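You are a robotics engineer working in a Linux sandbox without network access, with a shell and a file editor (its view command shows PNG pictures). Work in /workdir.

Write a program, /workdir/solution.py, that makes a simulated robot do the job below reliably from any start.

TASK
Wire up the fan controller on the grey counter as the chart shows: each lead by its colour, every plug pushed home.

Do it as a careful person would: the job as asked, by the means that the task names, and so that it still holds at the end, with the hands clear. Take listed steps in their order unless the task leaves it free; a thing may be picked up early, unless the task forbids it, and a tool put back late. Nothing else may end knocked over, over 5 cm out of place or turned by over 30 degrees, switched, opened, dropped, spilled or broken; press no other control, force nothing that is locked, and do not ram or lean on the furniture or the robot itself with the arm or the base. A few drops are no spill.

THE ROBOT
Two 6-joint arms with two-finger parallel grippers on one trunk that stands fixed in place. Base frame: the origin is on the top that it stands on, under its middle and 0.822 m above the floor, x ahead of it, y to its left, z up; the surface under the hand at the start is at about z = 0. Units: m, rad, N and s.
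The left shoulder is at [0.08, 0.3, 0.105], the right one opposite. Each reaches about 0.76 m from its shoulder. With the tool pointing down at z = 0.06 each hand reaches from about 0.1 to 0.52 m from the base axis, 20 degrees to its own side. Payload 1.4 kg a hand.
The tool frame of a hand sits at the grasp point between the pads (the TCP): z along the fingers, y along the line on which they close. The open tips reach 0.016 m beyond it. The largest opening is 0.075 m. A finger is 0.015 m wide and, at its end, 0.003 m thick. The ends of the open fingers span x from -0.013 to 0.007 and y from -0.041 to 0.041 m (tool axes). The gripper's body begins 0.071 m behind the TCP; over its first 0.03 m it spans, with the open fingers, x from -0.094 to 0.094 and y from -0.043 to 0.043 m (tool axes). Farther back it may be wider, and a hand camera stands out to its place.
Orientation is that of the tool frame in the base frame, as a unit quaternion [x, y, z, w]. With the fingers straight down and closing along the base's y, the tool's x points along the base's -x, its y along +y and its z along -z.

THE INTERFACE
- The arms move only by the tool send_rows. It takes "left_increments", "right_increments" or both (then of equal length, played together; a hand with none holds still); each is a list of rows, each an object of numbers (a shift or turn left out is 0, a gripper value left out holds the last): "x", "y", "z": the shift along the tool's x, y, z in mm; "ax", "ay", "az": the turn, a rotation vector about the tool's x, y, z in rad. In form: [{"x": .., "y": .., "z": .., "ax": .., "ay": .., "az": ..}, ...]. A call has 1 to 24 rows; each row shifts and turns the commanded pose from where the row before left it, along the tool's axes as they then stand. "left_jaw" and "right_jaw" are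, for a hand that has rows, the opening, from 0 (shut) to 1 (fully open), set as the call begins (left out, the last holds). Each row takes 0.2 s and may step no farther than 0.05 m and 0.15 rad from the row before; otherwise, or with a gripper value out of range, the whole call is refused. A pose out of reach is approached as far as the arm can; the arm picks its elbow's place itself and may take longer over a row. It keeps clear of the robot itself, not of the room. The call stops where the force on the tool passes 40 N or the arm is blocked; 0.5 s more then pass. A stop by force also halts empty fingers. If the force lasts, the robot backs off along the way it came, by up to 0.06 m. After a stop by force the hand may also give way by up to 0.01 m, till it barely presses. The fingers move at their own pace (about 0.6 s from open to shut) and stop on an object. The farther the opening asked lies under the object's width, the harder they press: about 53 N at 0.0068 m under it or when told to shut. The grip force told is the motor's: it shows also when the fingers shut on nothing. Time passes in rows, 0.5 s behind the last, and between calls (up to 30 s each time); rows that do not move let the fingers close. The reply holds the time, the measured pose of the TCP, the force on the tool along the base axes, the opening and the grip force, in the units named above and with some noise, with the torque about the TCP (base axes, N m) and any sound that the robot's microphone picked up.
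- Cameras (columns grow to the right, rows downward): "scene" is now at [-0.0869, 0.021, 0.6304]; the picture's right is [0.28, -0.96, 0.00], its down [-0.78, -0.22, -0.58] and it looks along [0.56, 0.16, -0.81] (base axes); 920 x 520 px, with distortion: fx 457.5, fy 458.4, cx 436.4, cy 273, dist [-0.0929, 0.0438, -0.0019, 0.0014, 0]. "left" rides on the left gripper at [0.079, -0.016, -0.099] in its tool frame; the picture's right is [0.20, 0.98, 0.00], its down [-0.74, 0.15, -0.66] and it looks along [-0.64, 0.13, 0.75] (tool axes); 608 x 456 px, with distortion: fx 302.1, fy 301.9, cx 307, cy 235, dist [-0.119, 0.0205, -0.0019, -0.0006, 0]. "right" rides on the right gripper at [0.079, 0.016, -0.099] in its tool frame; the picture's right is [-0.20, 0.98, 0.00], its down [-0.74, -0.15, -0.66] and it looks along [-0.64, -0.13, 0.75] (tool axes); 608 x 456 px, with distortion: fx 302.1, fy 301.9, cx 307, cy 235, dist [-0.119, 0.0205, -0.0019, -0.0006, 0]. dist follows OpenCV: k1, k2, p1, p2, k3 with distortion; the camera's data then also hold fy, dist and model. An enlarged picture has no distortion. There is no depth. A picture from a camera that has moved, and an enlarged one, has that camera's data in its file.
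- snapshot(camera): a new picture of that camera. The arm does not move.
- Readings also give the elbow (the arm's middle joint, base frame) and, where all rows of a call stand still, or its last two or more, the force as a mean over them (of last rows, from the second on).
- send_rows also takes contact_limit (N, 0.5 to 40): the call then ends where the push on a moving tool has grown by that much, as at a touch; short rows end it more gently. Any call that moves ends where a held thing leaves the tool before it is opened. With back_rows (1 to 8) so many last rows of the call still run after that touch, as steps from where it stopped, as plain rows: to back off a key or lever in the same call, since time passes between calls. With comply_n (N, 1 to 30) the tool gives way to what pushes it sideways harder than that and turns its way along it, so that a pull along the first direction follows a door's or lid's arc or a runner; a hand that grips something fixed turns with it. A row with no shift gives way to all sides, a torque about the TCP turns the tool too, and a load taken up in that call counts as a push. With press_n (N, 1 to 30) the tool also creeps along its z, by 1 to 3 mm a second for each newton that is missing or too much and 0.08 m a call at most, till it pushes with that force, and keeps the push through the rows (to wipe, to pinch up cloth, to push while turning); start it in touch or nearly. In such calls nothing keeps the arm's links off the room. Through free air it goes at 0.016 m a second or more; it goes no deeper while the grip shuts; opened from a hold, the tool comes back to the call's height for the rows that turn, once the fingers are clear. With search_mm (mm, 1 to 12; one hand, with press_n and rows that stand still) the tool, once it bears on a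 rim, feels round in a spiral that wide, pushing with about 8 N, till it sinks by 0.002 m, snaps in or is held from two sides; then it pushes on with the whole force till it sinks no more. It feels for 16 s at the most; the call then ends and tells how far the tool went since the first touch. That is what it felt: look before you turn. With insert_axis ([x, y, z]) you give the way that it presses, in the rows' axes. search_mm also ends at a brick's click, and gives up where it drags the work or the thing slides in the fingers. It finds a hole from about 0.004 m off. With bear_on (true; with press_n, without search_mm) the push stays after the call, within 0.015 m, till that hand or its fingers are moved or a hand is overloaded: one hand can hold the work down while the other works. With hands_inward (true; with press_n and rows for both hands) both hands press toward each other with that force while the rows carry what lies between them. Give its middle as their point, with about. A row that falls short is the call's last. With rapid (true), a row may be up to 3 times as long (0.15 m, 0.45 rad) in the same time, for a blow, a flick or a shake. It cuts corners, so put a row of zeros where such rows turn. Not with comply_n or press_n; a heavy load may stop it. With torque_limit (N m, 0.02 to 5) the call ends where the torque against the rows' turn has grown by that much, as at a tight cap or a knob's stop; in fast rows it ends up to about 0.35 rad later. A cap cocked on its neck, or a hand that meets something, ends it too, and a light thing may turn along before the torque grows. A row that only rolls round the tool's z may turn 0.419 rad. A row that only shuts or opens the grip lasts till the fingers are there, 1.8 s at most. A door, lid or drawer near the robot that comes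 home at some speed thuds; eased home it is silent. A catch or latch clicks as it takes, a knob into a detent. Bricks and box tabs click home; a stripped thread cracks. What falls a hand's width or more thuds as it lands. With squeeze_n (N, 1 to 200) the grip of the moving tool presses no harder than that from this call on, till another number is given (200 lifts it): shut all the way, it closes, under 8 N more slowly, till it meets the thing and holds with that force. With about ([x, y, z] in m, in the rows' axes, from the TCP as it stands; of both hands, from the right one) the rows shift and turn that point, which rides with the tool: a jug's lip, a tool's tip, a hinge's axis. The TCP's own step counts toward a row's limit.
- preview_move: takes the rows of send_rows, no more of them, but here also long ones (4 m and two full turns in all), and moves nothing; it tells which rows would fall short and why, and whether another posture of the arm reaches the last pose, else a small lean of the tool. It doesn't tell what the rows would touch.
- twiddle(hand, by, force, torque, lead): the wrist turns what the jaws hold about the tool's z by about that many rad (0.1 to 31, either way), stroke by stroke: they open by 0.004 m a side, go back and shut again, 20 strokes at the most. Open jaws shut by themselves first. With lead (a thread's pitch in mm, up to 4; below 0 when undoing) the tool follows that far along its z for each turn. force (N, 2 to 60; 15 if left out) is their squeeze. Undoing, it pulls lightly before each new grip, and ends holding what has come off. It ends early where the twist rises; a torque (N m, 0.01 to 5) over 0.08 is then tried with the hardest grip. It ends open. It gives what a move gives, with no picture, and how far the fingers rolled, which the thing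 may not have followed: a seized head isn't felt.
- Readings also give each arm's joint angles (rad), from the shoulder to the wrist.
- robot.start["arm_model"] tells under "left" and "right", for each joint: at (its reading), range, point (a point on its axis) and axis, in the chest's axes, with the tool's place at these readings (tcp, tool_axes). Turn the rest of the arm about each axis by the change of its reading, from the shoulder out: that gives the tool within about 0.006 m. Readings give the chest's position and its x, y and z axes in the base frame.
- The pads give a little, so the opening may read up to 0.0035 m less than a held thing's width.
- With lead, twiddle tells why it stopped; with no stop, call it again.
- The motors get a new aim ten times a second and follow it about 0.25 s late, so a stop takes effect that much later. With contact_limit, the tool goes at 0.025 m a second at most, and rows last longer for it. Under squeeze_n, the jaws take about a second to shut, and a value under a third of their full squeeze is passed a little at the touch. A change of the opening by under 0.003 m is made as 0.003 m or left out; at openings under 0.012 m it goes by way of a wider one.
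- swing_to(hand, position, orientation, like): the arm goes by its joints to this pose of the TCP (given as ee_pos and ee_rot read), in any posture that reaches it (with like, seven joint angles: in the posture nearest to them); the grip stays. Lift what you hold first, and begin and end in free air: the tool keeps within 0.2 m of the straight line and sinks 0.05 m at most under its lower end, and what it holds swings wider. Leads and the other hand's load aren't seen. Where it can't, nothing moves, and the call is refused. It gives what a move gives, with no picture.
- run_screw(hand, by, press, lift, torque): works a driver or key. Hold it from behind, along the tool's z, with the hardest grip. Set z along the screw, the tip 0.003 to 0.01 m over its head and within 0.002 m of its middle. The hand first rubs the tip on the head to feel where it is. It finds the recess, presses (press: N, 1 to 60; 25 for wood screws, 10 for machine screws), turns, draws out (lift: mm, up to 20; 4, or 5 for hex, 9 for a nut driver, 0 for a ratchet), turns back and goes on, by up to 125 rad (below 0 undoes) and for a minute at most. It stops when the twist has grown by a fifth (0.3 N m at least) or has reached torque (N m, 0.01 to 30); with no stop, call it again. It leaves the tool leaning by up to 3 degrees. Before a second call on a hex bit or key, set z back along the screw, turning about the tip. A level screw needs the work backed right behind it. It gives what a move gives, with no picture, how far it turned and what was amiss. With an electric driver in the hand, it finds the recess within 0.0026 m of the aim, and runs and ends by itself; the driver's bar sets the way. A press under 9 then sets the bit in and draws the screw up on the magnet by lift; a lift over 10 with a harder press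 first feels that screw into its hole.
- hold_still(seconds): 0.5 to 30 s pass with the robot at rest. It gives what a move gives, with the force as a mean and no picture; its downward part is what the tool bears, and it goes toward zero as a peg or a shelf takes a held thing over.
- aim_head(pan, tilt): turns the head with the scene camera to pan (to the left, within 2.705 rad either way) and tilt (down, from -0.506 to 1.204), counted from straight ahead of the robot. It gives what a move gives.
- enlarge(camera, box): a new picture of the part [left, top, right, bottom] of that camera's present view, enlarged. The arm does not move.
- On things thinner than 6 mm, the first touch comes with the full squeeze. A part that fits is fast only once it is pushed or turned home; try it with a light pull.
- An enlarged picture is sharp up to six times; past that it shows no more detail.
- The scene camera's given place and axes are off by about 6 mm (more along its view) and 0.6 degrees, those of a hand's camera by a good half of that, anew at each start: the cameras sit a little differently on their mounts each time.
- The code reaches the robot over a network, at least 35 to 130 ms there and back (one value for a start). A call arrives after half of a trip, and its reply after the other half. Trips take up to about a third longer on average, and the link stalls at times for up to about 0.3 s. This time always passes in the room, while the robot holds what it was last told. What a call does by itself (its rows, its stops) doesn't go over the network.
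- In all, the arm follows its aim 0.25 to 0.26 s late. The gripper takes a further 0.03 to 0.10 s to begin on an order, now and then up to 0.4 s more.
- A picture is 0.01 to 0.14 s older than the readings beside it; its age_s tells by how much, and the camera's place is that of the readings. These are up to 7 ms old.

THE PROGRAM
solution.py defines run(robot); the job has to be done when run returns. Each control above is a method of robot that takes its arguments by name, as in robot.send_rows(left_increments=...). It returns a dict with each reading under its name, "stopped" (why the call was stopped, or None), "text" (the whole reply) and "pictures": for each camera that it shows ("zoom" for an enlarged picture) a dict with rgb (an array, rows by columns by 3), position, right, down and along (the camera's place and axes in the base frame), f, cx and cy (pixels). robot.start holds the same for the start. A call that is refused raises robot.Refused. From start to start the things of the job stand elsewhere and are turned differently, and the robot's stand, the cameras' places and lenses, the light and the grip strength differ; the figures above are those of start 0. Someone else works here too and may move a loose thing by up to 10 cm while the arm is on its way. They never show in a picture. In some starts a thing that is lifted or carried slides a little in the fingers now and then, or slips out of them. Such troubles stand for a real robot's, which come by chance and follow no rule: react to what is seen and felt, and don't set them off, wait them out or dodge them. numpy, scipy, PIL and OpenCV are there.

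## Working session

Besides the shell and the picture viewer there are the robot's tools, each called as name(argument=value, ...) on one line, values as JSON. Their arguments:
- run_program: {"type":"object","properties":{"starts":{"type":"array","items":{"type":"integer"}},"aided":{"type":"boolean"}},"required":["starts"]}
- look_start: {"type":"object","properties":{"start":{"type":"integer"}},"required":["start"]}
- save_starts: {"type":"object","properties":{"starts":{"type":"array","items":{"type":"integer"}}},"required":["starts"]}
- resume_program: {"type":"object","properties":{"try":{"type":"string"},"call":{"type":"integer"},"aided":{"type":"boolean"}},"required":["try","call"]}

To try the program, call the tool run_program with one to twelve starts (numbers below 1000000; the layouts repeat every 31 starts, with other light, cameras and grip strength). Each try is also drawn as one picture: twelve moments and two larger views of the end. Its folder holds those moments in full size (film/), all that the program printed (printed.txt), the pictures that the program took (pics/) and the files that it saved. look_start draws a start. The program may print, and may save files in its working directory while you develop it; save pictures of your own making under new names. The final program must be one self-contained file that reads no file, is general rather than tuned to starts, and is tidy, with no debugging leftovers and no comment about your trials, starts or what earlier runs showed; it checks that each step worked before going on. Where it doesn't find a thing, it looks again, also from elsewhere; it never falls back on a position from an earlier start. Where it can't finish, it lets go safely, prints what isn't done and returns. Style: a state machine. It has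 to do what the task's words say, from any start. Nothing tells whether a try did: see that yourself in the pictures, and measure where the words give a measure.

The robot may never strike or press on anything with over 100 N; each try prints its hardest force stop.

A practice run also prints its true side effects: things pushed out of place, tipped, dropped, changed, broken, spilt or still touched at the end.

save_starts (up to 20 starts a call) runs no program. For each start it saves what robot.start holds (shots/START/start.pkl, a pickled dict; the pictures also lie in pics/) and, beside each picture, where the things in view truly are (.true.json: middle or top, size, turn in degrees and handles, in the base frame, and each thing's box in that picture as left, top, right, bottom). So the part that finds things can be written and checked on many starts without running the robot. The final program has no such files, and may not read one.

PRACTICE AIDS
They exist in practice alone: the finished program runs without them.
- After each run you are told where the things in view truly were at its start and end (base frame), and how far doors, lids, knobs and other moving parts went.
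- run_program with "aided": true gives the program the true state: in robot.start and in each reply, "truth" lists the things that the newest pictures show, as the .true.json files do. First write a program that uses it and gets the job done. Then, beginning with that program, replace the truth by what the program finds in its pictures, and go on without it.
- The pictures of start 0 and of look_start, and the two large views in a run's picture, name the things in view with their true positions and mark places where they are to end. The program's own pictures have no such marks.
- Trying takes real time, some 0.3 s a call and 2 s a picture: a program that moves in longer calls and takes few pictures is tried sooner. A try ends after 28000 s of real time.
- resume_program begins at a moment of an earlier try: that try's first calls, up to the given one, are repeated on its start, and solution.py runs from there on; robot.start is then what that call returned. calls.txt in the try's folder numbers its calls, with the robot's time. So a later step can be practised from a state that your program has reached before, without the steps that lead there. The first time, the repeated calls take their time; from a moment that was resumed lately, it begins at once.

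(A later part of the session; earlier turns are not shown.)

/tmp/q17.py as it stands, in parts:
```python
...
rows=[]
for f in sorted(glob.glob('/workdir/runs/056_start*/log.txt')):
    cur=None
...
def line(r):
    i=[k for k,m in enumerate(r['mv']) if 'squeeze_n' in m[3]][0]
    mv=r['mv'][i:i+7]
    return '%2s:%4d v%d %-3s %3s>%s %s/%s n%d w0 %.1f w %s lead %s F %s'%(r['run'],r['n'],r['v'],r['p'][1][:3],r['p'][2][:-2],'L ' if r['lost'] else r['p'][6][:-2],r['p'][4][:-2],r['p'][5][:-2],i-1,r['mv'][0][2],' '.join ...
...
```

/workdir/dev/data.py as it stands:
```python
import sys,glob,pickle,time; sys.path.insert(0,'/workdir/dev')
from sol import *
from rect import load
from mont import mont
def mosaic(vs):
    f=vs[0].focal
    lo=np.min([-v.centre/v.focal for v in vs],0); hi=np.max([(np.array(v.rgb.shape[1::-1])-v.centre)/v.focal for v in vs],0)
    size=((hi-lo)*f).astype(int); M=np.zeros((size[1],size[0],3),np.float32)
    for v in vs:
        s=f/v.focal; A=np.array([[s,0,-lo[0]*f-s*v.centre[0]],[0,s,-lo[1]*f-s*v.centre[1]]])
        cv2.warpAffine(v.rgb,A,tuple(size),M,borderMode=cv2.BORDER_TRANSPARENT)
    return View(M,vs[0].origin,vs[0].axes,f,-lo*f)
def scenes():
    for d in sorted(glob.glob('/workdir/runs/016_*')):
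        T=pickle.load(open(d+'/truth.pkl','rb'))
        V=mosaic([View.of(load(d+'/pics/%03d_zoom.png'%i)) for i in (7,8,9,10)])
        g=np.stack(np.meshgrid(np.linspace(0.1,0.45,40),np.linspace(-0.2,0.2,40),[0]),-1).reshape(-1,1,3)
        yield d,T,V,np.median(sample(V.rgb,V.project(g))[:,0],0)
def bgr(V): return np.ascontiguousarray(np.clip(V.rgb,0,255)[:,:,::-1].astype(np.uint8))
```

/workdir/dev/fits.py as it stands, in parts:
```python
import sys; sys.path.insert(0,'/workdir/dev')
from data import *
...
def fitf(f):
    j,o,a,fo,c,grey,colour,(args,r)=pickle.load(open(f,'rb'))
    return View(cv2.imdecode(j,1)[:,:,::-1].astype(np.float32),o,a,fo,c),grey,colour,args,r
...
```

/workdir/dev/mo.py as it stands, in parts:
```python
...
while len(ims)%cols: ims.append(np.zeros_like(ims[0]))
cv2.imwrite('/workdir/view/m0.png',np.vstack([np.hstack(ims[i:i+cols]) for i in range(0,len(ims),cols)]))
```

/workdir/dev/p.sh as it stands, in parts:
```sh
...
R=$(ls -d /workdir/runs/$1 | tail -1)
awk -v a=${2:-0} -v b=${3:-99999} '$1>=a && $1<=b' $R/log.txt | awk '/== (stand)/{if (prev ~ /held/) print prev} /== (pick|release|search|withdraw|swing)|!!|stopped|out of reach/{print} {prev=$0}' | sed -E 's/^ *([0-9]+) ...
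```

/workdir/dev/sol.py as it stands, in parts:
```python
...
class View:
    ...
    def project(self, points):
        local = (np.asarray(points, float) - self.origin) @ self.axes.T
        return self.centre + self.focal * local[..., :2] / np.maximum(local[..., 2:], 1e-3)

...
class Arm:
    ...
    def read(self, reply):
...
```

run_program(starts=[1,4,7,10,18,9,11,13])

```text
start 1: the program ran to its end; ended at 2098 s after 1657 calls; force stops 0; side effects: none; picture: runs/057_start1/film.png
truly, at the start (base frame, m): yellow lead middle [0.324, 0.489, 0.002]; yellow plug middle [0.358, 0.359, 0.006], turned -156.0 degrees; yellow plug middle [0.398, 0.377, 0.006], turned 24.0 degrees; green lead middle [0.182, -0.105, 0.002]; green plug middle [0.132, 0.019, 0.006], turned -167.0 degrees; green plug middle [0.175, 0.028, 0.006], turned 12.0 degrees; white lead middle [0.356, -0.216, 0.002]; white plug middle [0.406, -0.092, 0.006], turned 149.0 degrees; white plug middle [0.444, -0.115, 0.006], turned -31.0 degrees; blue lead middle [0.198, 0.488, 0.002]; blue plug middle [0.229, 0.36, 0.006], turned -176.0 degrees; red lead middle [0.262, 0.132, 0.002]; red plug middle [0.219, 0.01, 0.006], turned 164.0 degrees; red plug middle [0.262, -0.001, 0.006], turned 163.0 degrees; orange lead middle [0.276, -0.212, 0.002]; orange plug middle [0.293, -0.082, 0.006], turned 163.0 degrees
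truly, at the end (base frame, m): yellow lead middle [0.374, 0.36, 0.011]; yellow plug middle [0.252, 0.28, 0.007], turned -48.0 degrees; yellow plug middle [0.447, 0.244, 0.008], turned -24.0 degrees; green plug middle [0.285, 0.266, 0.007], turned 79.0 degrees; white lead middle [0.357, -0.217, 0.003]; white plug middle [0.422, -0.105, 0.006], turned 137.0 degrees; white plug middle [0.444, -0.115, 0.006], turned -31.0 degrees; blue lead middle [0.355, 0.227, 0.02]; blue plug middle [0.173, 0.167, 0.006], turned -87.0 degrees; blue plug middle [0.442, 0.154, 0.008], turned 136.0 degrees; red lead middle [0.328, -0.077, 0.016]; red plug middle [0.262, -0.015, 0.009], turned 73.0 degrees; red plug middle [0.286, -0.01, 0.009], turned 131.0 degrees; orange lead middle [0.276, -0.212, 0.002]; orange plug middle [0.3, -0.086, 0.006], turned 156.0 degrees; orange plug middle [0.335, -0.095, 0.006], turned -15.0 degrees

start 4: the program ran to its end; ended at 2258 s after 1918 calls; force stops 1, the hardest at 40 N; side effects: none; picture: runs/057_start4/film.png
truly, at the start (base frame, m): yellow lead middle [0.448, 0.578, 0.002]; yellow plug middle [0.375, 0.466, 0.006], turned 156.0 degrees; yellow plug middle [0.415, 0.448, 0.006], turned -24.0 degrees; green lead middle [0.13, -0.005, 0.002]; green plug middle [0.117, 0.128, 0.006], turned 176.0 degrees; green plug middle [0.161, 0.125, 0.006], turned -4.0 degrees; white lead middle [0.416, -0.151, 0.002]; white plug middle [0.402, -0.019, 0.006], turned 177.0 degrees; white plug middle [0.446, -0.021, 0.006], turned -3.0 degrees; blue lead middle [0.185, 0.512, 0.002]; blue plug middle [0.157, 0.383, 0.006], turned 177.0 degrees; blue plug middle [0.201, 0.382, 0.006], turned 177.0 degrees; red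 lead middle [0.269, 0.232, 0.002]; red plug middle [0.221, 0.114, 0.006], turned 159.0 degrees; red plug middle [0.262, 0.099, 0.006], turned 158.0 degrees; orange lead middle [0.336, -0.144, 0.002]
truly, at the end (base frame, m): yellow lead middle [0.323, 0.449, 0.015]; yellow plug middle [0.284, 0.344, 0.013], turned 110.0 degrees; yellow plug middle [0.403, 0.364, 0.006], turned -96.0 degrees; green lead middle [0.323, 0.374, 0.029]; green plug middle [0.315, 0.391, 0.006], turned 62.0 degrees; green plug middle [0.336, 0.414, 0.017], turned -39.0 degrees; white lead middle [0.416, -0.151, 0.002]; white plug middle [0.402, -0.019, 0.006], turned 177.0 degrees; white plug middle [0.446, -0.021, 0.006], turned -3.0 degrees; blue lead middle [0.281, 0.386, 0.014]; blue plug middle [0.194, 0.35, 0.007], turned -118.0 degrees; blue plug middle [0.263, 0.348, 0.006], turned 105.0 degrees; red lead middle [0.253, 0.193, 0.03]; red plug middle [0.274, 0.313, 0.011], turned 0.0 degrees; red plug middle [0.253, 0.175, 0.006], turned -141.0 degrees; orange lead middle [0.336, -0.144, 0.002]

start 7: the program ran to its end; ended at 2277 s after 1816 calls; force stops 0; side effects: none; picture: runs/057_start7/film.png
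truly, at the start (base frame, m): yellow lead middle [0.427, 0.486, 0.002]; yellow plug middle [0.412, 0.354, 0.006], turned -177.0 degrees; yellow plug middle [0.456, 0.356, 0.006], turned 3.0 degrees; green lead middle [0.192, -0.169, 0.002]; green plug middle [0.232, -0.042, 0.006], turned 153.0 degrees; green plug middle [0.271, -0.062, 0.006], turned -27.0 degrees; white lead middle [0.421, -0.191, 0.002]; white plug middle [0.394, -0.06, 0.006], turned -178.0 degrees; white plug middle [0.438, -0.058, 0.006], turned 2.0 degrees; blue lead middle [0.203, 0.485, 0.002]; blue plug middle [0.247, 0.362, 0.006], turned -151.0 degrees; blue plug middle [0.286, 0.383, 0.006], turned -151.0 degrees; red lead middle [0.262, 0.164, 0.002]; red plug middle [0.229, 0.04, 0.006], turned 169.0 degrees; red plug middle [0.273, 0.032, 0.006], turned 167.0 degrees; orange lead middle [0.356, -0.254, 0.002]
truly, at the end (base frame, m): yellow lead middle [0.491, 0.35, 0.039]; yellow plug middle [0.402, 0.405, 0.006], turned 175.0 degrees; yellow plug middle [0.412, 0.392, 0.008], turned -62.0 degrees; green lead middle [0.373, 0.376, 0.014]; green plug middle [0.238, 0.333, 0.009], turned 135.0 degrees; green plug middle [0.368, 0.319, 0.006], turned 31.0 degrees; white lead middle [0.422, -0.191, 0.002]; white plug middle [0.411, -0.061, 0.006], turned 171.0 degrees; white plug middle [0.442, -0.059, 0.006], turned -1.0 degrees; blue lead middle [0.228, 0.092, 0.013]; blue plug middle [0.215, 0.098, 0.011], turned 46.0 degrees; blue plug middle [0.216, 0.014, 0.006], turned -120.0 degrees; red lead middle [0.258, 0.109, 0.02]; red plug middle [0.269, 0.035, 0.007], turned -135.0 degrees; red plug middle [0.224, 0.166, 0.01], turned 51.0 degrees; orange lead middle [0.356,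 -0.254, 0.002]

start 10: the program ran to its end; ended at 2148 s after 1777 calls; force stops 0; side effects: none; picture: runs/057_start10/film.png
truly, at the start (base frame, m): yellow lead middle [0.403, 0.587, 0.002]; yellow plug middle [0.375, 0.457, 0.006], turned 178.0 degrees; yellow plug middle [0.419, 0.455, 0.006], turned -3.0 degrees; green lead middle [0.131, 0.005, 0.002]; green plug middle [0.105, 0.136, 0.006], turned -178.0 degrees; green plug middle [0.149, 0.137, 0.006], turned 2.0 degrees; white lead middle [0.391, -0.131, 0.003]; white plug middle [0.399, -0.003, 0.006], turned 168.0 degrees; white plug middle [0.442, -0.003, 0.006], turned 167.0 degrees; blue lead middle [0.21, 0.478, 0.002]; red lead middle [0.259, 0.198, 0.002]; red plug middle [0.211, 0.076, 0.006], turned 168.0 degrees; red plug middle [0.254, 0.067, 0.006], turned 133.0 degrees; orange lead middle [0.331, -0.121, 0.003]; orange plug middle [0.306, 0.009, 0.006], turned 1.0 degrees; orange plug middle [0.35, 0.007, 0.006], turned -1.0 degrees
truly, at the end (base frame, m): yellow lead middle [0.283, 0.454, 0.005]; yellow plug middle [0.419, 0.494, 0.006], turned 115.0 degrees; yellow plug middle [0.249, 0.334, 0.009], turned -75.0 degrees; green lead middle [0.279, 0.488, 0.014]; green plug middle [0.332, 0.364, 0.009], turned -126.0 degrees; white lead middle [0.394, -0.132, 0.003]; white plug middle [0.425, -0.012, 0.006], turned 154.0 degrees; white plug middle [0.442, -0.003, 0.006], turned 166.0 degrees; blue lead middle [0.233, 0.455, 0.014]; blue plug middle [0.228, 0.378, 0.008], turned 122.0 degrees; blue plug middle [0.201, 0.353, 0.006], turned -61.0 degrees; red lead middle [0.347, 0.101, 0.029]; red plug middle [0.335, 0.035, 0.006], turned -91.0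 degrees; red plug middle [0.267, 0.166, 0.011], turned 42.0 degrees; orange lead middle [0.33, -0.121, 0.003]; orange plug middle [0.306, 0.009, 0.006], turned 1.0 degrees

start 18: the program ran to its end; ended at 2152 s after 1767 calls; force stops 0; side effects: none; picture: runs/057_start18/film.png
truly, at the start (base frame, m): yellow lead middle [0.411, 0.47, 0.002]; yellow plug middle [0.364, 0.345, 0.006], turned 169.0 degrees; yellow plug middle [0.407, 0.336, 0.006], turned -11.0 degrees; green lead middle [0.143, -0.227, 0.002]; green plug middle [0.122, -0.095, 0.006], turned 180.0 degrees; green plug middle [0.166, -0.095, 0.006], turned -1.0 degrees; white lead middle [0.407, -0.205, 0.002]; white plug middle [0.36, -0.091, 0.006], turned -150.0 degrees; white plug middle [0.398, -0.069, 0.006], turned 30.0 degrees; blue lead middle [0.254, 0.467, 0.002]; blue plug middle [0.218, 0.341, 0.006], turned 17.0 degrees; blue plug middle [0.261, 0.336, 0.006], turned 173.0 degrees; red lead middle [0.195, 0.25, 0.002]; red plug middle [0.176, 0.149, 0.006], turned 146.0 degrees; red plug middle [0.213, 0.126, 0.006], turned -32.0 degrees; orange lead middle [0.245, -0.117, 0.002]
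truly, at the end (base frame, m): yellow lead middle [0.456, 0.253, 0.019]; yellow plug middle [0.374, 0.141, 0.006], turned 168.0 degrees; yellow plug middle [0.387, 0.27, 0.006], turned 175.0 degrees; green lead middle [0.412, 0.175, 0.02]; green plug middle [0.364, -0.027, 0.006], turned 172.0 degrees; green plug middle [0.396, 0.254, 0.009], turned -25.0 degrees; white lead middle [0.407, -0.209, 0.002]; white plug middle [0.365, -0.095, 0.006], turned -156.0 degrees; white plug middle [0.408, -0.068, 0.006], turned 18.0 degrees; blue lead middle [0.343, 0.052, 0.011]; blue plug middle [0.202, -0.002, 0.007], turned 47.0 degrees; red lead middle [0.313, -0.04, 0.014]; red plug middle [0.376, -0.047, 0.006], turned -11.0 degrees; red plug middle [0.257, -0.012, 0.022], turned 176.0 degrees; orange lead middle [0.296, -0.083, 0.002]; orange plug middle [0.181, -0.016, 0.006], turned 55.0 degrees

start 9: the program ran to its end; ended at 2183 s after 1627 calls; force stops 0; side effects: none; picture: runs/057_start9/film.png
truly, at the start (base frame, m): yellow lead middle [0.421, 0.453, 0.002]; yellow plug middle [0.35, 0.34, 0.006], turned 157.0 degrees; yellow plug middle [0.391, 0.323, 0.006], turned -23.0 degrees; green lead middle [0.138, -0.134, 0.002]; green plug middle [0.098, -0.007, 0.006], turned -172.0 degrees; green plug middle [0.141, -0.001, 0.006], turned 8.0 degrees; white lead middle [0.416, -0.173, 0.002]; white plug middle [0.4, -0.041, 0.006], turned 177.0 degrees; white plug middle [0.444, -0.043, 0.006], turned -3.0 degrees; blue lead middle [0.258, 0.437, 0.002]; blue plug middle [0.185, 0.327, 0.006], turned 156.0 degrees; blue plug middle [0.226, 0.31, 0.006], turned 156.0 degrees; red lead middle [0.269, 0.138, 0.002]; red plug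 middle [0.218, 0.025, 0.006], turned 152.0 degrees; red plug middle [0.257, 0.005, 0.006], turned 151.0 degrees; orange lead middle [0.313, -0.222, 0.002]
truly, at the end (base frame, m): yellow lead middle [0.512, 0.27, 0.027]; yellow plug middle [0.438, 0.208, 0.01], turned 146.0 degrees; yellow plug middle [0.441, 0.229, 0.006], turned -161.0 degrees; green lead middle [0.396, 0.195, 0.026]; green plug middle [0.23, 0.22, 0.006], turned 32.0 degrees; white lead middle [0.416, -0.173, 0.002]; white plug middle [0.401, -0.041, 0.006], turned 177.0 degrees; white plug middle [0.444, -0.043, 0.006], turned -3.0 degrees; blue lead middle [0.278, 0.099, 0.026]; blue plug middle [0.261, 0.217, 0.006], turned 87.0 degrees; blue plug middle [0.25, 0.151, 0.006], turned -20.0 degrees; red lead middle [0.309, 0.04, 0.04]; red plug middle [0.344, -0.041, 0.006], turned -91.0 degrees; red plug middle [0.227, 0.127, 0.011], turned 139.0 degrees; orange lead middle [0.313, -0.222, 0.002]; orange plug middle [0.296, -0.092, 0.006], turned 178.0 degrees

start 11: the program ran to its end; ended at 2186 s after 1670 calls; force stops 0; side effects: none; picture: runs/057_start11/film.png
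truly, at the start (base frame, m): yellow lead middle [0.388, 0.48, 0.002]; yellow plug middle [0.359, 0.35, 0.006], turned 177.0 degrees; yellow plug middle [0.403, 0.347, 0.006], turned -3.0 degrees; green lead middle [0.265, -0.211, 0.003]; green plug middle [0.218, -0.085, 0.006], turned 7.0 degrees; green plug middle [0.262, -0.08, 0.006], turned -53.0 degrees; white lead middle [0.423, -0.24, 0.002]; white plug middle [0.395, -0.109, 0.006], turned -178.0 degrees; white plug middle [0.439, -0.108, 0.006], turned 2.0 degrees; blue lead middle [0.19, 0.327, 0.002]; blue plug middle [0.117, 0.218, 0.006], turned 155.0 degrees; blue plug middle [0.157, 0.2, 0.006], turned 155.0 degrees; red lead middle [0.246, 0.198, 0.002]; red plug middle [0.177, 0.086, 0.006], turned 158.0 degrees; red plug middle [0.218, 0.07, 0.006], turned 123.0 degrees; orange lead middle [0.3, -0.207, 0.003]
truly, at the end (base frame, m): yellow lead middle [0.39, 0.367, 0.004]; yellow plug middle [0.429, 0.255, 0.007], turned -95.0 degrees; yellow plug middle [0.217, 0.347, 0.006], turned 63.0 degrees; green lead middle [0.432, 0.116, 0.045]; green plug middle [0.472, -0.032, 0.01], turned 8.0 degrees; green plug middle [0.454, 0.238, 0.01], turned -124.0 degrees; white lead middle [0.423, -0.24, 0.002]; white plug middle [0.395, -0.109, 0.006], turned -177.0 degrees; white plug middle [0.439, -0.108, 0.006], turned 2.0 degrees; blue lead middle [0.386, -0.016, 0.009]; blue plug middle [0.299, 0.016, 0.008], turned 20.0 degrees; blue plug middle [0.313, -0.019, 0.009], turned 138.0 degrees; red lead middle [0.154, 0.065, 0.009]; red plug middle [0.169, 0.128, 0.008], turned 51.0 degrees; red plug middle [0.27, 0.057, 0.006], turned 158.0 degrees; orange lead middle [0.275, -0.028, 0.003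]

start 13: the program ran to its end; ended at 2582 s after 1998 calls; force stops 1, the hardest at 40 N; side effects: none; picture: runs/057_start13/film.png
truly, at the start (base frame, m): yellow lead middle [0.442, 0.469, 0.002]; yellow plug middle [0.367, 0.359, 0.006], turned 155.0 degrees; yellow plug middle [0.406, 0.34, 0.006], turned -25.0 degrees; green lead middle [0.219, -0.231, 0.002]; green plug middle [0.191, -0.101, 0.006], turned -177.0 degrees; green plug middle [0.235, -0.099, 0.006], turned 2.0 degrees; white lead middle [0.385, -0.219, 0.002]; white plug middle [0.4, -0.088, 0.006], turned 172.0 degrees; white plug middle [0.439, -0.098, 0.006], turned -17.0 degrees; blue lead middle [0.318, 0.464, 0.002]; blue plug middle [0.233, 0.364, 0.006], turned 149.0 degrees; blue plug middle [0.271, 0.341, 0.006], turned 149.0 degrees; red lead middle [0.238, 0.152, 0.002]; red plug middle [0.176, 0.04, 0.006], turned 155.0 degrees; red plug middle [0.215, 0.021, 0.006], turned 153.0 degrees; orange lead middle [0.305, -0.226, 0.002]
truly, at the end (base frame, m): yellow lead middle [0.18, 0.359, 0.007]; yellow plug middle [0.215, 0.338, 0.006], turned -120.0 degrees; yellow plug middle [0.251, 0.255, 0.006], turned -94.0 degrees; green lead middle [0.234, 0.091, 0.01]; green plug middle [0.154, 0.171, 0.006], turned -72.0 degrees; green plug middle [0.229, -0.055, 0.006], turned 134.0 degrees; white lead middle [0.384, -0.219, 0.002]; white plug middle [0.411, -0.091, 0.006], turned 156.0 degrees; white plug middle [0.439, -0.098, 0.006], turned -17.0 degrees; blue lead middle [0.252, 0.041, 0.023]; blue plug middle [0.179, 0.164, 0.007], turned 94.0 degrees; blue plug middle [0.16, 0.009, 0.006], turned 16.0 degrees; red lead middle [0.229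, 0.098, 0.012]; red plug middle [0.209, 0.19, 0.009], turned 132.0 degrees; red plug middle [0.29, 0.113, 0.007], turned -22.0 degrees; orange lead middle [0.303, -0.228, 0.002]
```

```bash
cd /workdir; cat > /tmp/r57.py <<'E'
import glob,re,sys,numpy as np
rows=[]
for f in sorted(glob.glob('runs/%s_start*/log.txt'%sys.argv[1])):
    for l in open(f):
        if 'RESULT' in l:
            p=l.split('RESULT')[1].split()
            v=int(p[0]); c=p[1]; a,last,r,o=map(float,p[2:6]); tag=f.split('/')[1][9:]+':'+l.split()[0]
            if p[6]=='LOST': rows.append((v,c,a,last,r,o,None,None,None,tag))
            else: rows.append((v,c,a,last,r,o,*map(float,p[6:9]),tag))
print(len(rows))
for v in sorted({r[0] for r in rows}):
    R=[r for r in rows if r[0]==v]
    ok=[r for r in R if r[6] is not None]
    d=np.array([r[6]-r[3] for r in ok])
    print(v,len(R),'angle %.0f'%np.mean([r[2] for r in R]),'lost',len(R)-len(ok),'final-last mean %.1f sd %.1f'%(d.mean(),d.std()),'>20:',(d>20).sum(),'reach %.1f>%.1f'%(np.mean([r[4] for r in ok]),np.mean([r[7] for r in ok])),'off %.1f>%.1f'%(np.mean([r[5] for r in ok]),np.mean([r[8] for r in ok])))
    print('    lost:',[(r[9],int(r[2]),int(r[4]),int(r[5])) for r in R if r[6] is None])
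E
python /tmp/r57.py 057
```

```text
212
0 32 angle 72 lost 5 final-last mean 7.7 sd 9.5 >20: 1 reach 21.0>22.9 off -1.7>-5.0
    lost: [('11:1044', 75, 21, -3), ('18:1682', 77, 20, -3), ('7:355', 70, 18, -3), ('7:762', 71, 19, -8), ('9:696', 72, 22, -6)]
1 32 angle 77 lost 5 final-last mean 5.1 sd 10.4 >20: 1 reach 20.7>22.9 off -2.1>-4.6
    lost: [('1:1655', 87, 21, -2), ('11:212', 83, 22, -3), ('18:1765', 93, 18, -4), ('9:385', 70, 21, -6), ('9:1208', 82, 21, -2)]
2 32 angle 75 lost 0 final-last mean 27.8 sd 21.0 >20: 22 reach 20.6>21.7 off -2.1>-2.9
    lost: []
3 32 angle 73 lost 8 final-last mean 11.3 sd 7.2 >20: 2 reach 15.3>16.6 off -2.0>-6.7
    lost: [('1:542', 69, 19, -1), ('1:1384', 69, 15, -5), ('10:715', 75, 16, -2), ('11:405', 77, 17, -6), ('11:1221', 73, 17, -3), ('13:1982', 68, 15, -7), ('9:131', 84, 14, -4), ('9:1319', 74, 17, -3)]
4 32 angle 79 lost 8 final-last mean 13.1 sd 11.4 >20: 4 reach 16.0>17.8 off -2.5>-6.0
    lost: [('10:767', 78, 16, -2), ('10:1584', 94, 20, -1), ('11:1268', 77, 16, -3), ('11:1668', 86, 18, -1), ('4:1662', 80, 16, -4), ('9:183', 90, 18, -1), ('9:574', 69, 15, -9), ('9:1399', 90, 16, -2)]
5 32 angle 75 lost 0 final-last mean 5.2 sd 5.0 >20: 0 reach 20.4>21.9 off -2.2>-4.1
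    lost: []
6 20 angle 51 lost 1 final-last mean 9.7 sd 6.5 >20: 1 reach 22.1>23.4 off -4.6>-4.9
    lost: [('11:94', 53, 21, -4)]
```

```bash
cd /workdir; cat > /tmp/q19.py <<'E'
import sys; sys.path.insert(0,'/workdir/dev')
from fits import *
rows=[]
for tag in sys.argv[1:]:
    s,n=tag.split(':'); n=int(n); R='/workdir/runs/057_start'+s
    L=open(R+'/log.txt').read().split('\n'); a=max(int(l.split()[0]) for l in L if '== swing' in l and int(l.split()[0])<n)
    fs=[f for f in sorted(glob.glob(R+'/fits/*_held.pkl')) if int(f.split('/')[-1][:4])<=a][-1:]+[f for f in sorted(glob.glob(R+'/fits/*_step.pkl')) if a<int(f.split('/')[-1][:4])<=n]
    ims=[]
    for f in fs:
        v=fitf(f)[0]; u=v.project(PINCH+[0.004,0,0.012]).astype(int); im=cv2.getRectSubPix(bgr(v),(420,420),tuple(map(float,u))); im=cv2.resize(im,(300,300),interpolation=cv2.INTER_AREA); cv2.putText(im,tag,(3,15),0,.5,(255,255,0),1); ims.append(im)
    ims+=[np.zeros_like(ims[0])]*(6-len(ims)); rows.append(np.hstack(ims[:6]))
cv2.imwrite('/workdir/view/m0.png',np.vstack(rows))
E
python /tmp/q19.py 11:1044 18:1682 1:1655 11:212 9:1208
```

```text
(no output)
```

View /workdir/view/m0.png

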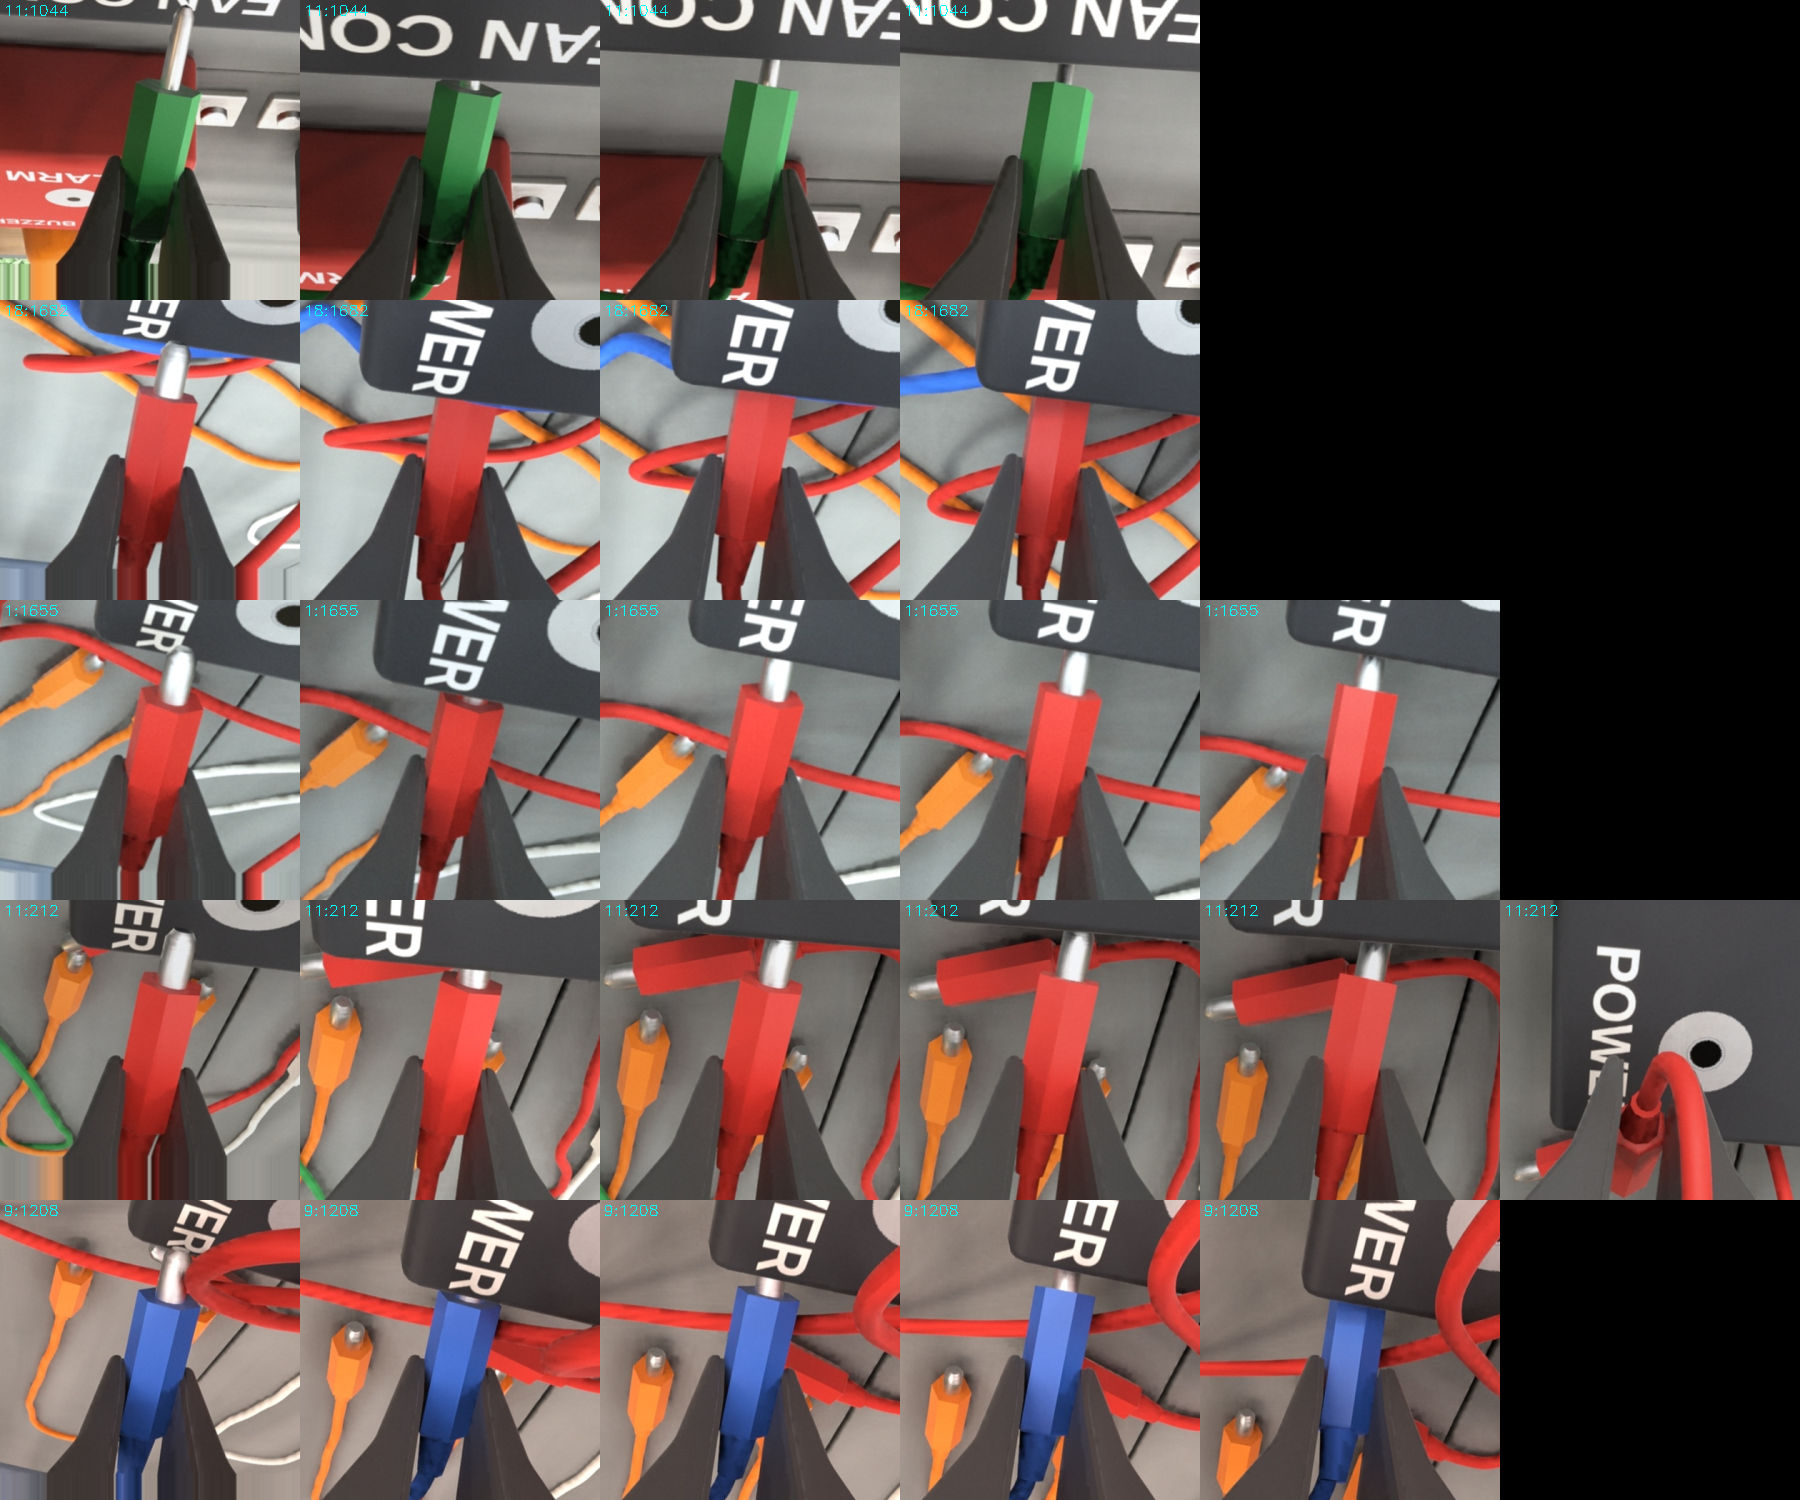

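```bash
cd /workdir; sed -i 's/056_start/057_start/' /tmp/q17.py; python - <<'E'
import sys; sys.path.insert(0,'/tmp')
from q17 import *
for v in (5,6):
    for r in rows:
        if r['v']==v: print(line(r))
E
```

```text
 1: 281 v5 gre  68>34 20/-2 n3 w0 10.1 w 10.7 10.7 10.7 10.9 10.8 10.8 10.0 lead 10 14 15 14 14 F 2 3 3 2 2
 1: 631 v5 yel  71>42 19/-4 n2 w0 10.2 w 10.8 10.8 10.7 10.8 10.8 10.8 10.0 lead 21 27 31 33 30 F 1 2 2 3 3
 1:1046 v5 gre  71>50 21/-2 n2 w0 10.2 w 10.8 10.8 10.7 10.8 10.7 10.7 10.0 lead 20 27 32 37 39 F 0 1 2 5 4
 1:1482 v5 yel  81>47 23/-6 n2 w0 9.8 w 10.4 10.4 10.4 10.4 10.6 10.4  9.8 lead -6  1  6  5  4 F 1 4 5 4 2
10: 409 v5 yel  93>60 22/-1 n4 w0 10.3 w 10.7 10.7 10.7 10.7 10.7 10.7 10.0 lead  7  8  8  9  9 F 2 3 2 2 3
10: 811 v5 gre  68>40 17/-2 n4 w0 10.7 w 11.5 11.5 11.5 11.5 11.2 11.2 10.5 lead 17 21 23 23 24 F 2 4 4 4 3
10:1208 v5 red  83>56 20/1 n3 w0 10.5 w 11.2 11.2 11.2 11.5 11.5 11.2 10.5 lead  1  6  8 10 11 F 2 4 5 4 5
10:1617 v5 blu  69>39 20/-3 n4 w0 10.0 w 10.7 10.7 10.7 10.7 10.7 10.7 10.0 lead 10 13 13 14 15 F 3 3 2 4 4
11:  46 v5 red  81>54 20/-1 n4 w0 10.6 w 11.2 11.2 11.2 11.2 11.2 11.2 10.6 lead  6 11 15 15 16 F 2 3 5 5 5
11: 530 v5 yel  77>38 20/-2 n2 w0 10.6 w 11.2 11.2 11.2 11.2 10.8 10.8 10.0 lead 15 22 28 25 22 F 0 2 4 3 1
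11: 939 v5 gre  99>64 22/-1 n2 w0 10.0 w 10.6 10.6 10.6 10.6 10.6 10.6 10.0 lead 18 22 24 24 22 F 3 4 4 3 4
11:1299 v5 yel  73>39 20/-7 n2 w0 10.0 w 10.6 10.6 10.6 10.6 10.6 10.6 10.0 lead  4 12 16 13  9 F 0 3 3 2 2
13: 109 v5 red  72>47 19/-3 n3 w0 10.1 w 10.7 10.7 10.7 10.7 10.9 10.9 10.1 lead  0  7 12 15 16 F 2 3 4 4 3
13: 580 v5 yel  71>35 22/-3 n2 w0 10.6 w 11.0 11.0 11.0 11.0 11.0 10.6  9.9 lead  1  8 15 14 10 F 0 2 3 3 3
13:1101 v5 blu  66>43 21/-0 n4 w0 10.4 w 11.0 11.0 10.9 10.9 10.9 10.9 10.1 lead 13 17 20 22 25 F 2 4 4 5 6
13:1540 v5 red  65>37 21/-3 n3 w0 10.7 w 11.2 11.2 11.2 11.2 11.2 11.4 10.6 lead  5 13 20 27 31 F 2 2 5 5 6
18: 261 v5 gre  71>44 20/-4 n3 w0 10.1 w 10.5 10.5 10.5 10.9 10.9 10.5 10.1 lead 22 26 29 28 25 F 1 1 2 1 1
18: 723 v5 red  73>43 20/-3 n4 w0 10.1 w 10.9 10.9 10.9 10.9 10.9 10.9 10.1 lead  6 10 12 11 10 F 1 2 2 2 2
18:1147 v5 blu  72>44 24/-5 n4 w0 9.7 w 10.5 10.5 10.5 10.5 10.5 10.5  9.7 lead 22 26 26 27 27 F 1 2 2 2 2
18:1567 v5 red  82>52 21/-4 n4 w0 10.1 w 10.5 10.5 10.5 10.5 10.5 10.5 10.1 lead  4  8  8  8  8 F 2 2 3 3 2
 4: 250 v5 gre  74>47 21/-3 n3 w0 10.3 w 11.1 11.1 10.9 10.8 10.8 10.8 10.0 lead  9 10 10 12 13 F 1 2 2 3 3
 4: 666 v5 yel  97>58 20/-2 n5 w0 10.0 w 10.6 10.6 10.8 10.6 10.8 10.8 10.0 lead 10  7  7  8  8 F 2 2 3 3 2
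 4:1217 v5 blu  64>23 19/-2 n4 w0 10.0 w 10.6 10.8 10.8 10.9 10.9 10.6 10.0 lead 13 18 19 19 18 F 2 4 3 3 5
 4:1710 v5 gre  68>43 21/-1 n4 w0 10.6 w 11.2 11.2 11.2 11.2 11.2 11.2 10.6 lead 11 12 14 16 19 F 2 2 2 3 4
 7: 274 v5 gre  62>24 20/3 n4 w0 10.1 w 10.8 10.8 10.8 10.8 10.8 10.8 10.1 lead 12 18 21 20 17 F 2 3 4 5 3
 7: 650 v5 yel  83>54 19/-3 n2 w0 10.1 w 10.8 10.8 10.8 10.8 10.8 10.8 10.1 lead 18 25 28 28 28 F 1 3 4 4 2
 7:1129 v5 gre  60>21 19/-2 n3 w0 10.1 w 10.8 10.8 10.8 10.8 10.8 10.8 10.1 lead 13 18 19 17 15 F 2 3 3 3 2
 7:1622 v5 red  76>45 19/-3 n4 w0 10.1 w 10.8 10.8 10.8 10.8 10.8 10.8 10.1 lead  3  7  7  8  8 F 1 2 2 2 2
 9: 216 v5 gre  88>55 22/-1 n2 w0 10.5 w 11.1 11.1 11.1 11.1 11.1 11.1 10.4 lead 17 20 24 23 23 F 2 3 5 5 3
 9: 617 v5 yel  70>35 21/-0 n2 w0 10.5 w 11.1 11.1 11.1 10.9 10.9 10.9 10.0 lead  3 10 13 12 10 F 1 2 2 1 1
 9:1058 v5 gre  66>37 19/-2 n5 w0 10.4 w 10.9 10.9 10.9 10.9 10.7 10.7 10.0 lead 13 17 18 18 20 F 2 3 3 4 4
 9:1431 v5 red  82>48 22/0 n4 w0 10.0 w 10.7 10.7 10.7 10.9 10.9 10.9 10.0 lead  4 10 15 15 14 F 2 4 5 4 4
 1: 659 v6 yel  41>19 21/-4 n4 w0 10.0 w 10.7 10.7 10.7 10.7 10.7 10.7 10.0 lead 13 18 17 16 16 F 1 4 2 2 3
 1:1074 v6 gre  51>22 22/-4 n4 w0 10.1 w 10.7 10.7 10.7 11.3 11.2 11.2 10.6 lead 16 24 20 17 16 F 2 5 3 2 2
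 1:1511 v6 yel  52>16 26/-4 n4 w0 9.8 w 10.4 10.4 10.4 10.6 10.6 10.6  9.8 lead 14 19 17 17 17 F 2 3 3 3 4
10: 440 v6 yel  61>22 22/-5 n4 w0 10.0 w 10.7 10.7 11.0 11.0 10.7 10.7 10.0 lead 12 17 16 17 17 F 3 3 3 4 4
10:1238 v6 red  57>30 20/-2 n3 w0 10.5 w 11.2 11.2 11.2 11.2 11.5 11.5 10.5 lead  3 10 16 20 21 F 1 3 4 5 4
11:  77 v6 red  53>L  21/-4 n3 w0 10.6 w 11.2 11.2 11.2 11.2 11.2  0.0  0.0 lead  4 11 17 23 -2 F 1 2 2 4 2
11: 967 v6 gre  65>24 22/-5 n4 w0 10.0 w 10.6 10.6 10.8 10.8 10.6 10.6 10.0 lead 13 17 17 18 19 F 3 3 2 4 4
13: 138 v6 red  48>39 20/-6 n3 w0 10.1 w 10.7 10.7 10.7 10.7 10.7 10.7 10.1 lead -0  5 12 17 22 F 1 1 1 4 6
13:1131 v6 blu  43>28 21/-1 n4 w0 10.1 w 10.7 10.7 10.7 10.7 10.9 10.7 10.1 lead 12 18 23 25 27 F 2 3 5 5 6
18: 292 v6 gre  48>24 22/-5 n4 w0 10.1 w 10.5 10.5 10.5 10.9 10.9 10.5 10.1 lead 13 17 18 18 17 F 1 2 2 2 2
18: 754 v6 red  43>29 22/-5 n3 w0 10.1 w 10.5 10.5 10.5 10.5 10.5 10.9 10.1 lead  2  7 10 13 13 F 1 1 1 1 2
18:1179 v6 blu  48>37 26/-5 n3 w0 9.7 w 10.5 10.5 10.5 10.5 10.5 10.5  9.7 lead 19 24 28 31 34 F 1 1 2 3 3
18:1599 v6 red  56>36 23/-7 n3 w0 10.1 w 10.5 10.5 10.5 10.5 10.9 10.5 10.1 lead  2  9 15 18 20 F 1 1 5 3 3
 4: 280 v6 gre  51>27 23/-5 n3 w0 10.0 w 10.6 10.8 10.6 10.8 10.6 10.6 10.0 lead 11 16 17 17 18 F 2 3 3 3 4
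 4: 700 v6 yel  58>21 22/-7 n4 w0 10.0 w 10.6 10.6 10.9 10.8 10.8 10.8 10.0 lead 13 13 13 15 16 F 2 2 2 3 3
 4:1742 v6 gre  44>18 21/-2 n4 w0 10.6 w 11.2 11.2 11.2 11.2 11.2 11.2 10.3 lead 12 17 20 22 21 F 2 3 4 5 3
 7: 680 v6 yel  59>25 21/-7 n4 w0 10.1 w 10.8 10.8 10.8 10.8 10.8 10.8 10.1 lead 18 22 24 24 25 F 2 3 4 3 5
 7:1653 v6 red  44>33 21/-5 n3 w0 10.1 w 10.8 10.8 10.8 10.8 10.8 10.8 10.1 lead  1  6 11 14 16 F 0 1 2 1 3
 9: 245 v6 gre  55>23 24/-5 n2 w0 10.4 w 10.9 10.9 10.9 10.7 10.5 10.7 10.0 lead 14 21 21 21 21 F 2 3 3 5 4
 9:1461 v6 red  48>34 21/-3 n3 w0 10.0 w 10.7 10.7 10.7 10.7 10.7 10.9 10.0 lead  4  9 15 21 23 F 1 2 4 3 3
```

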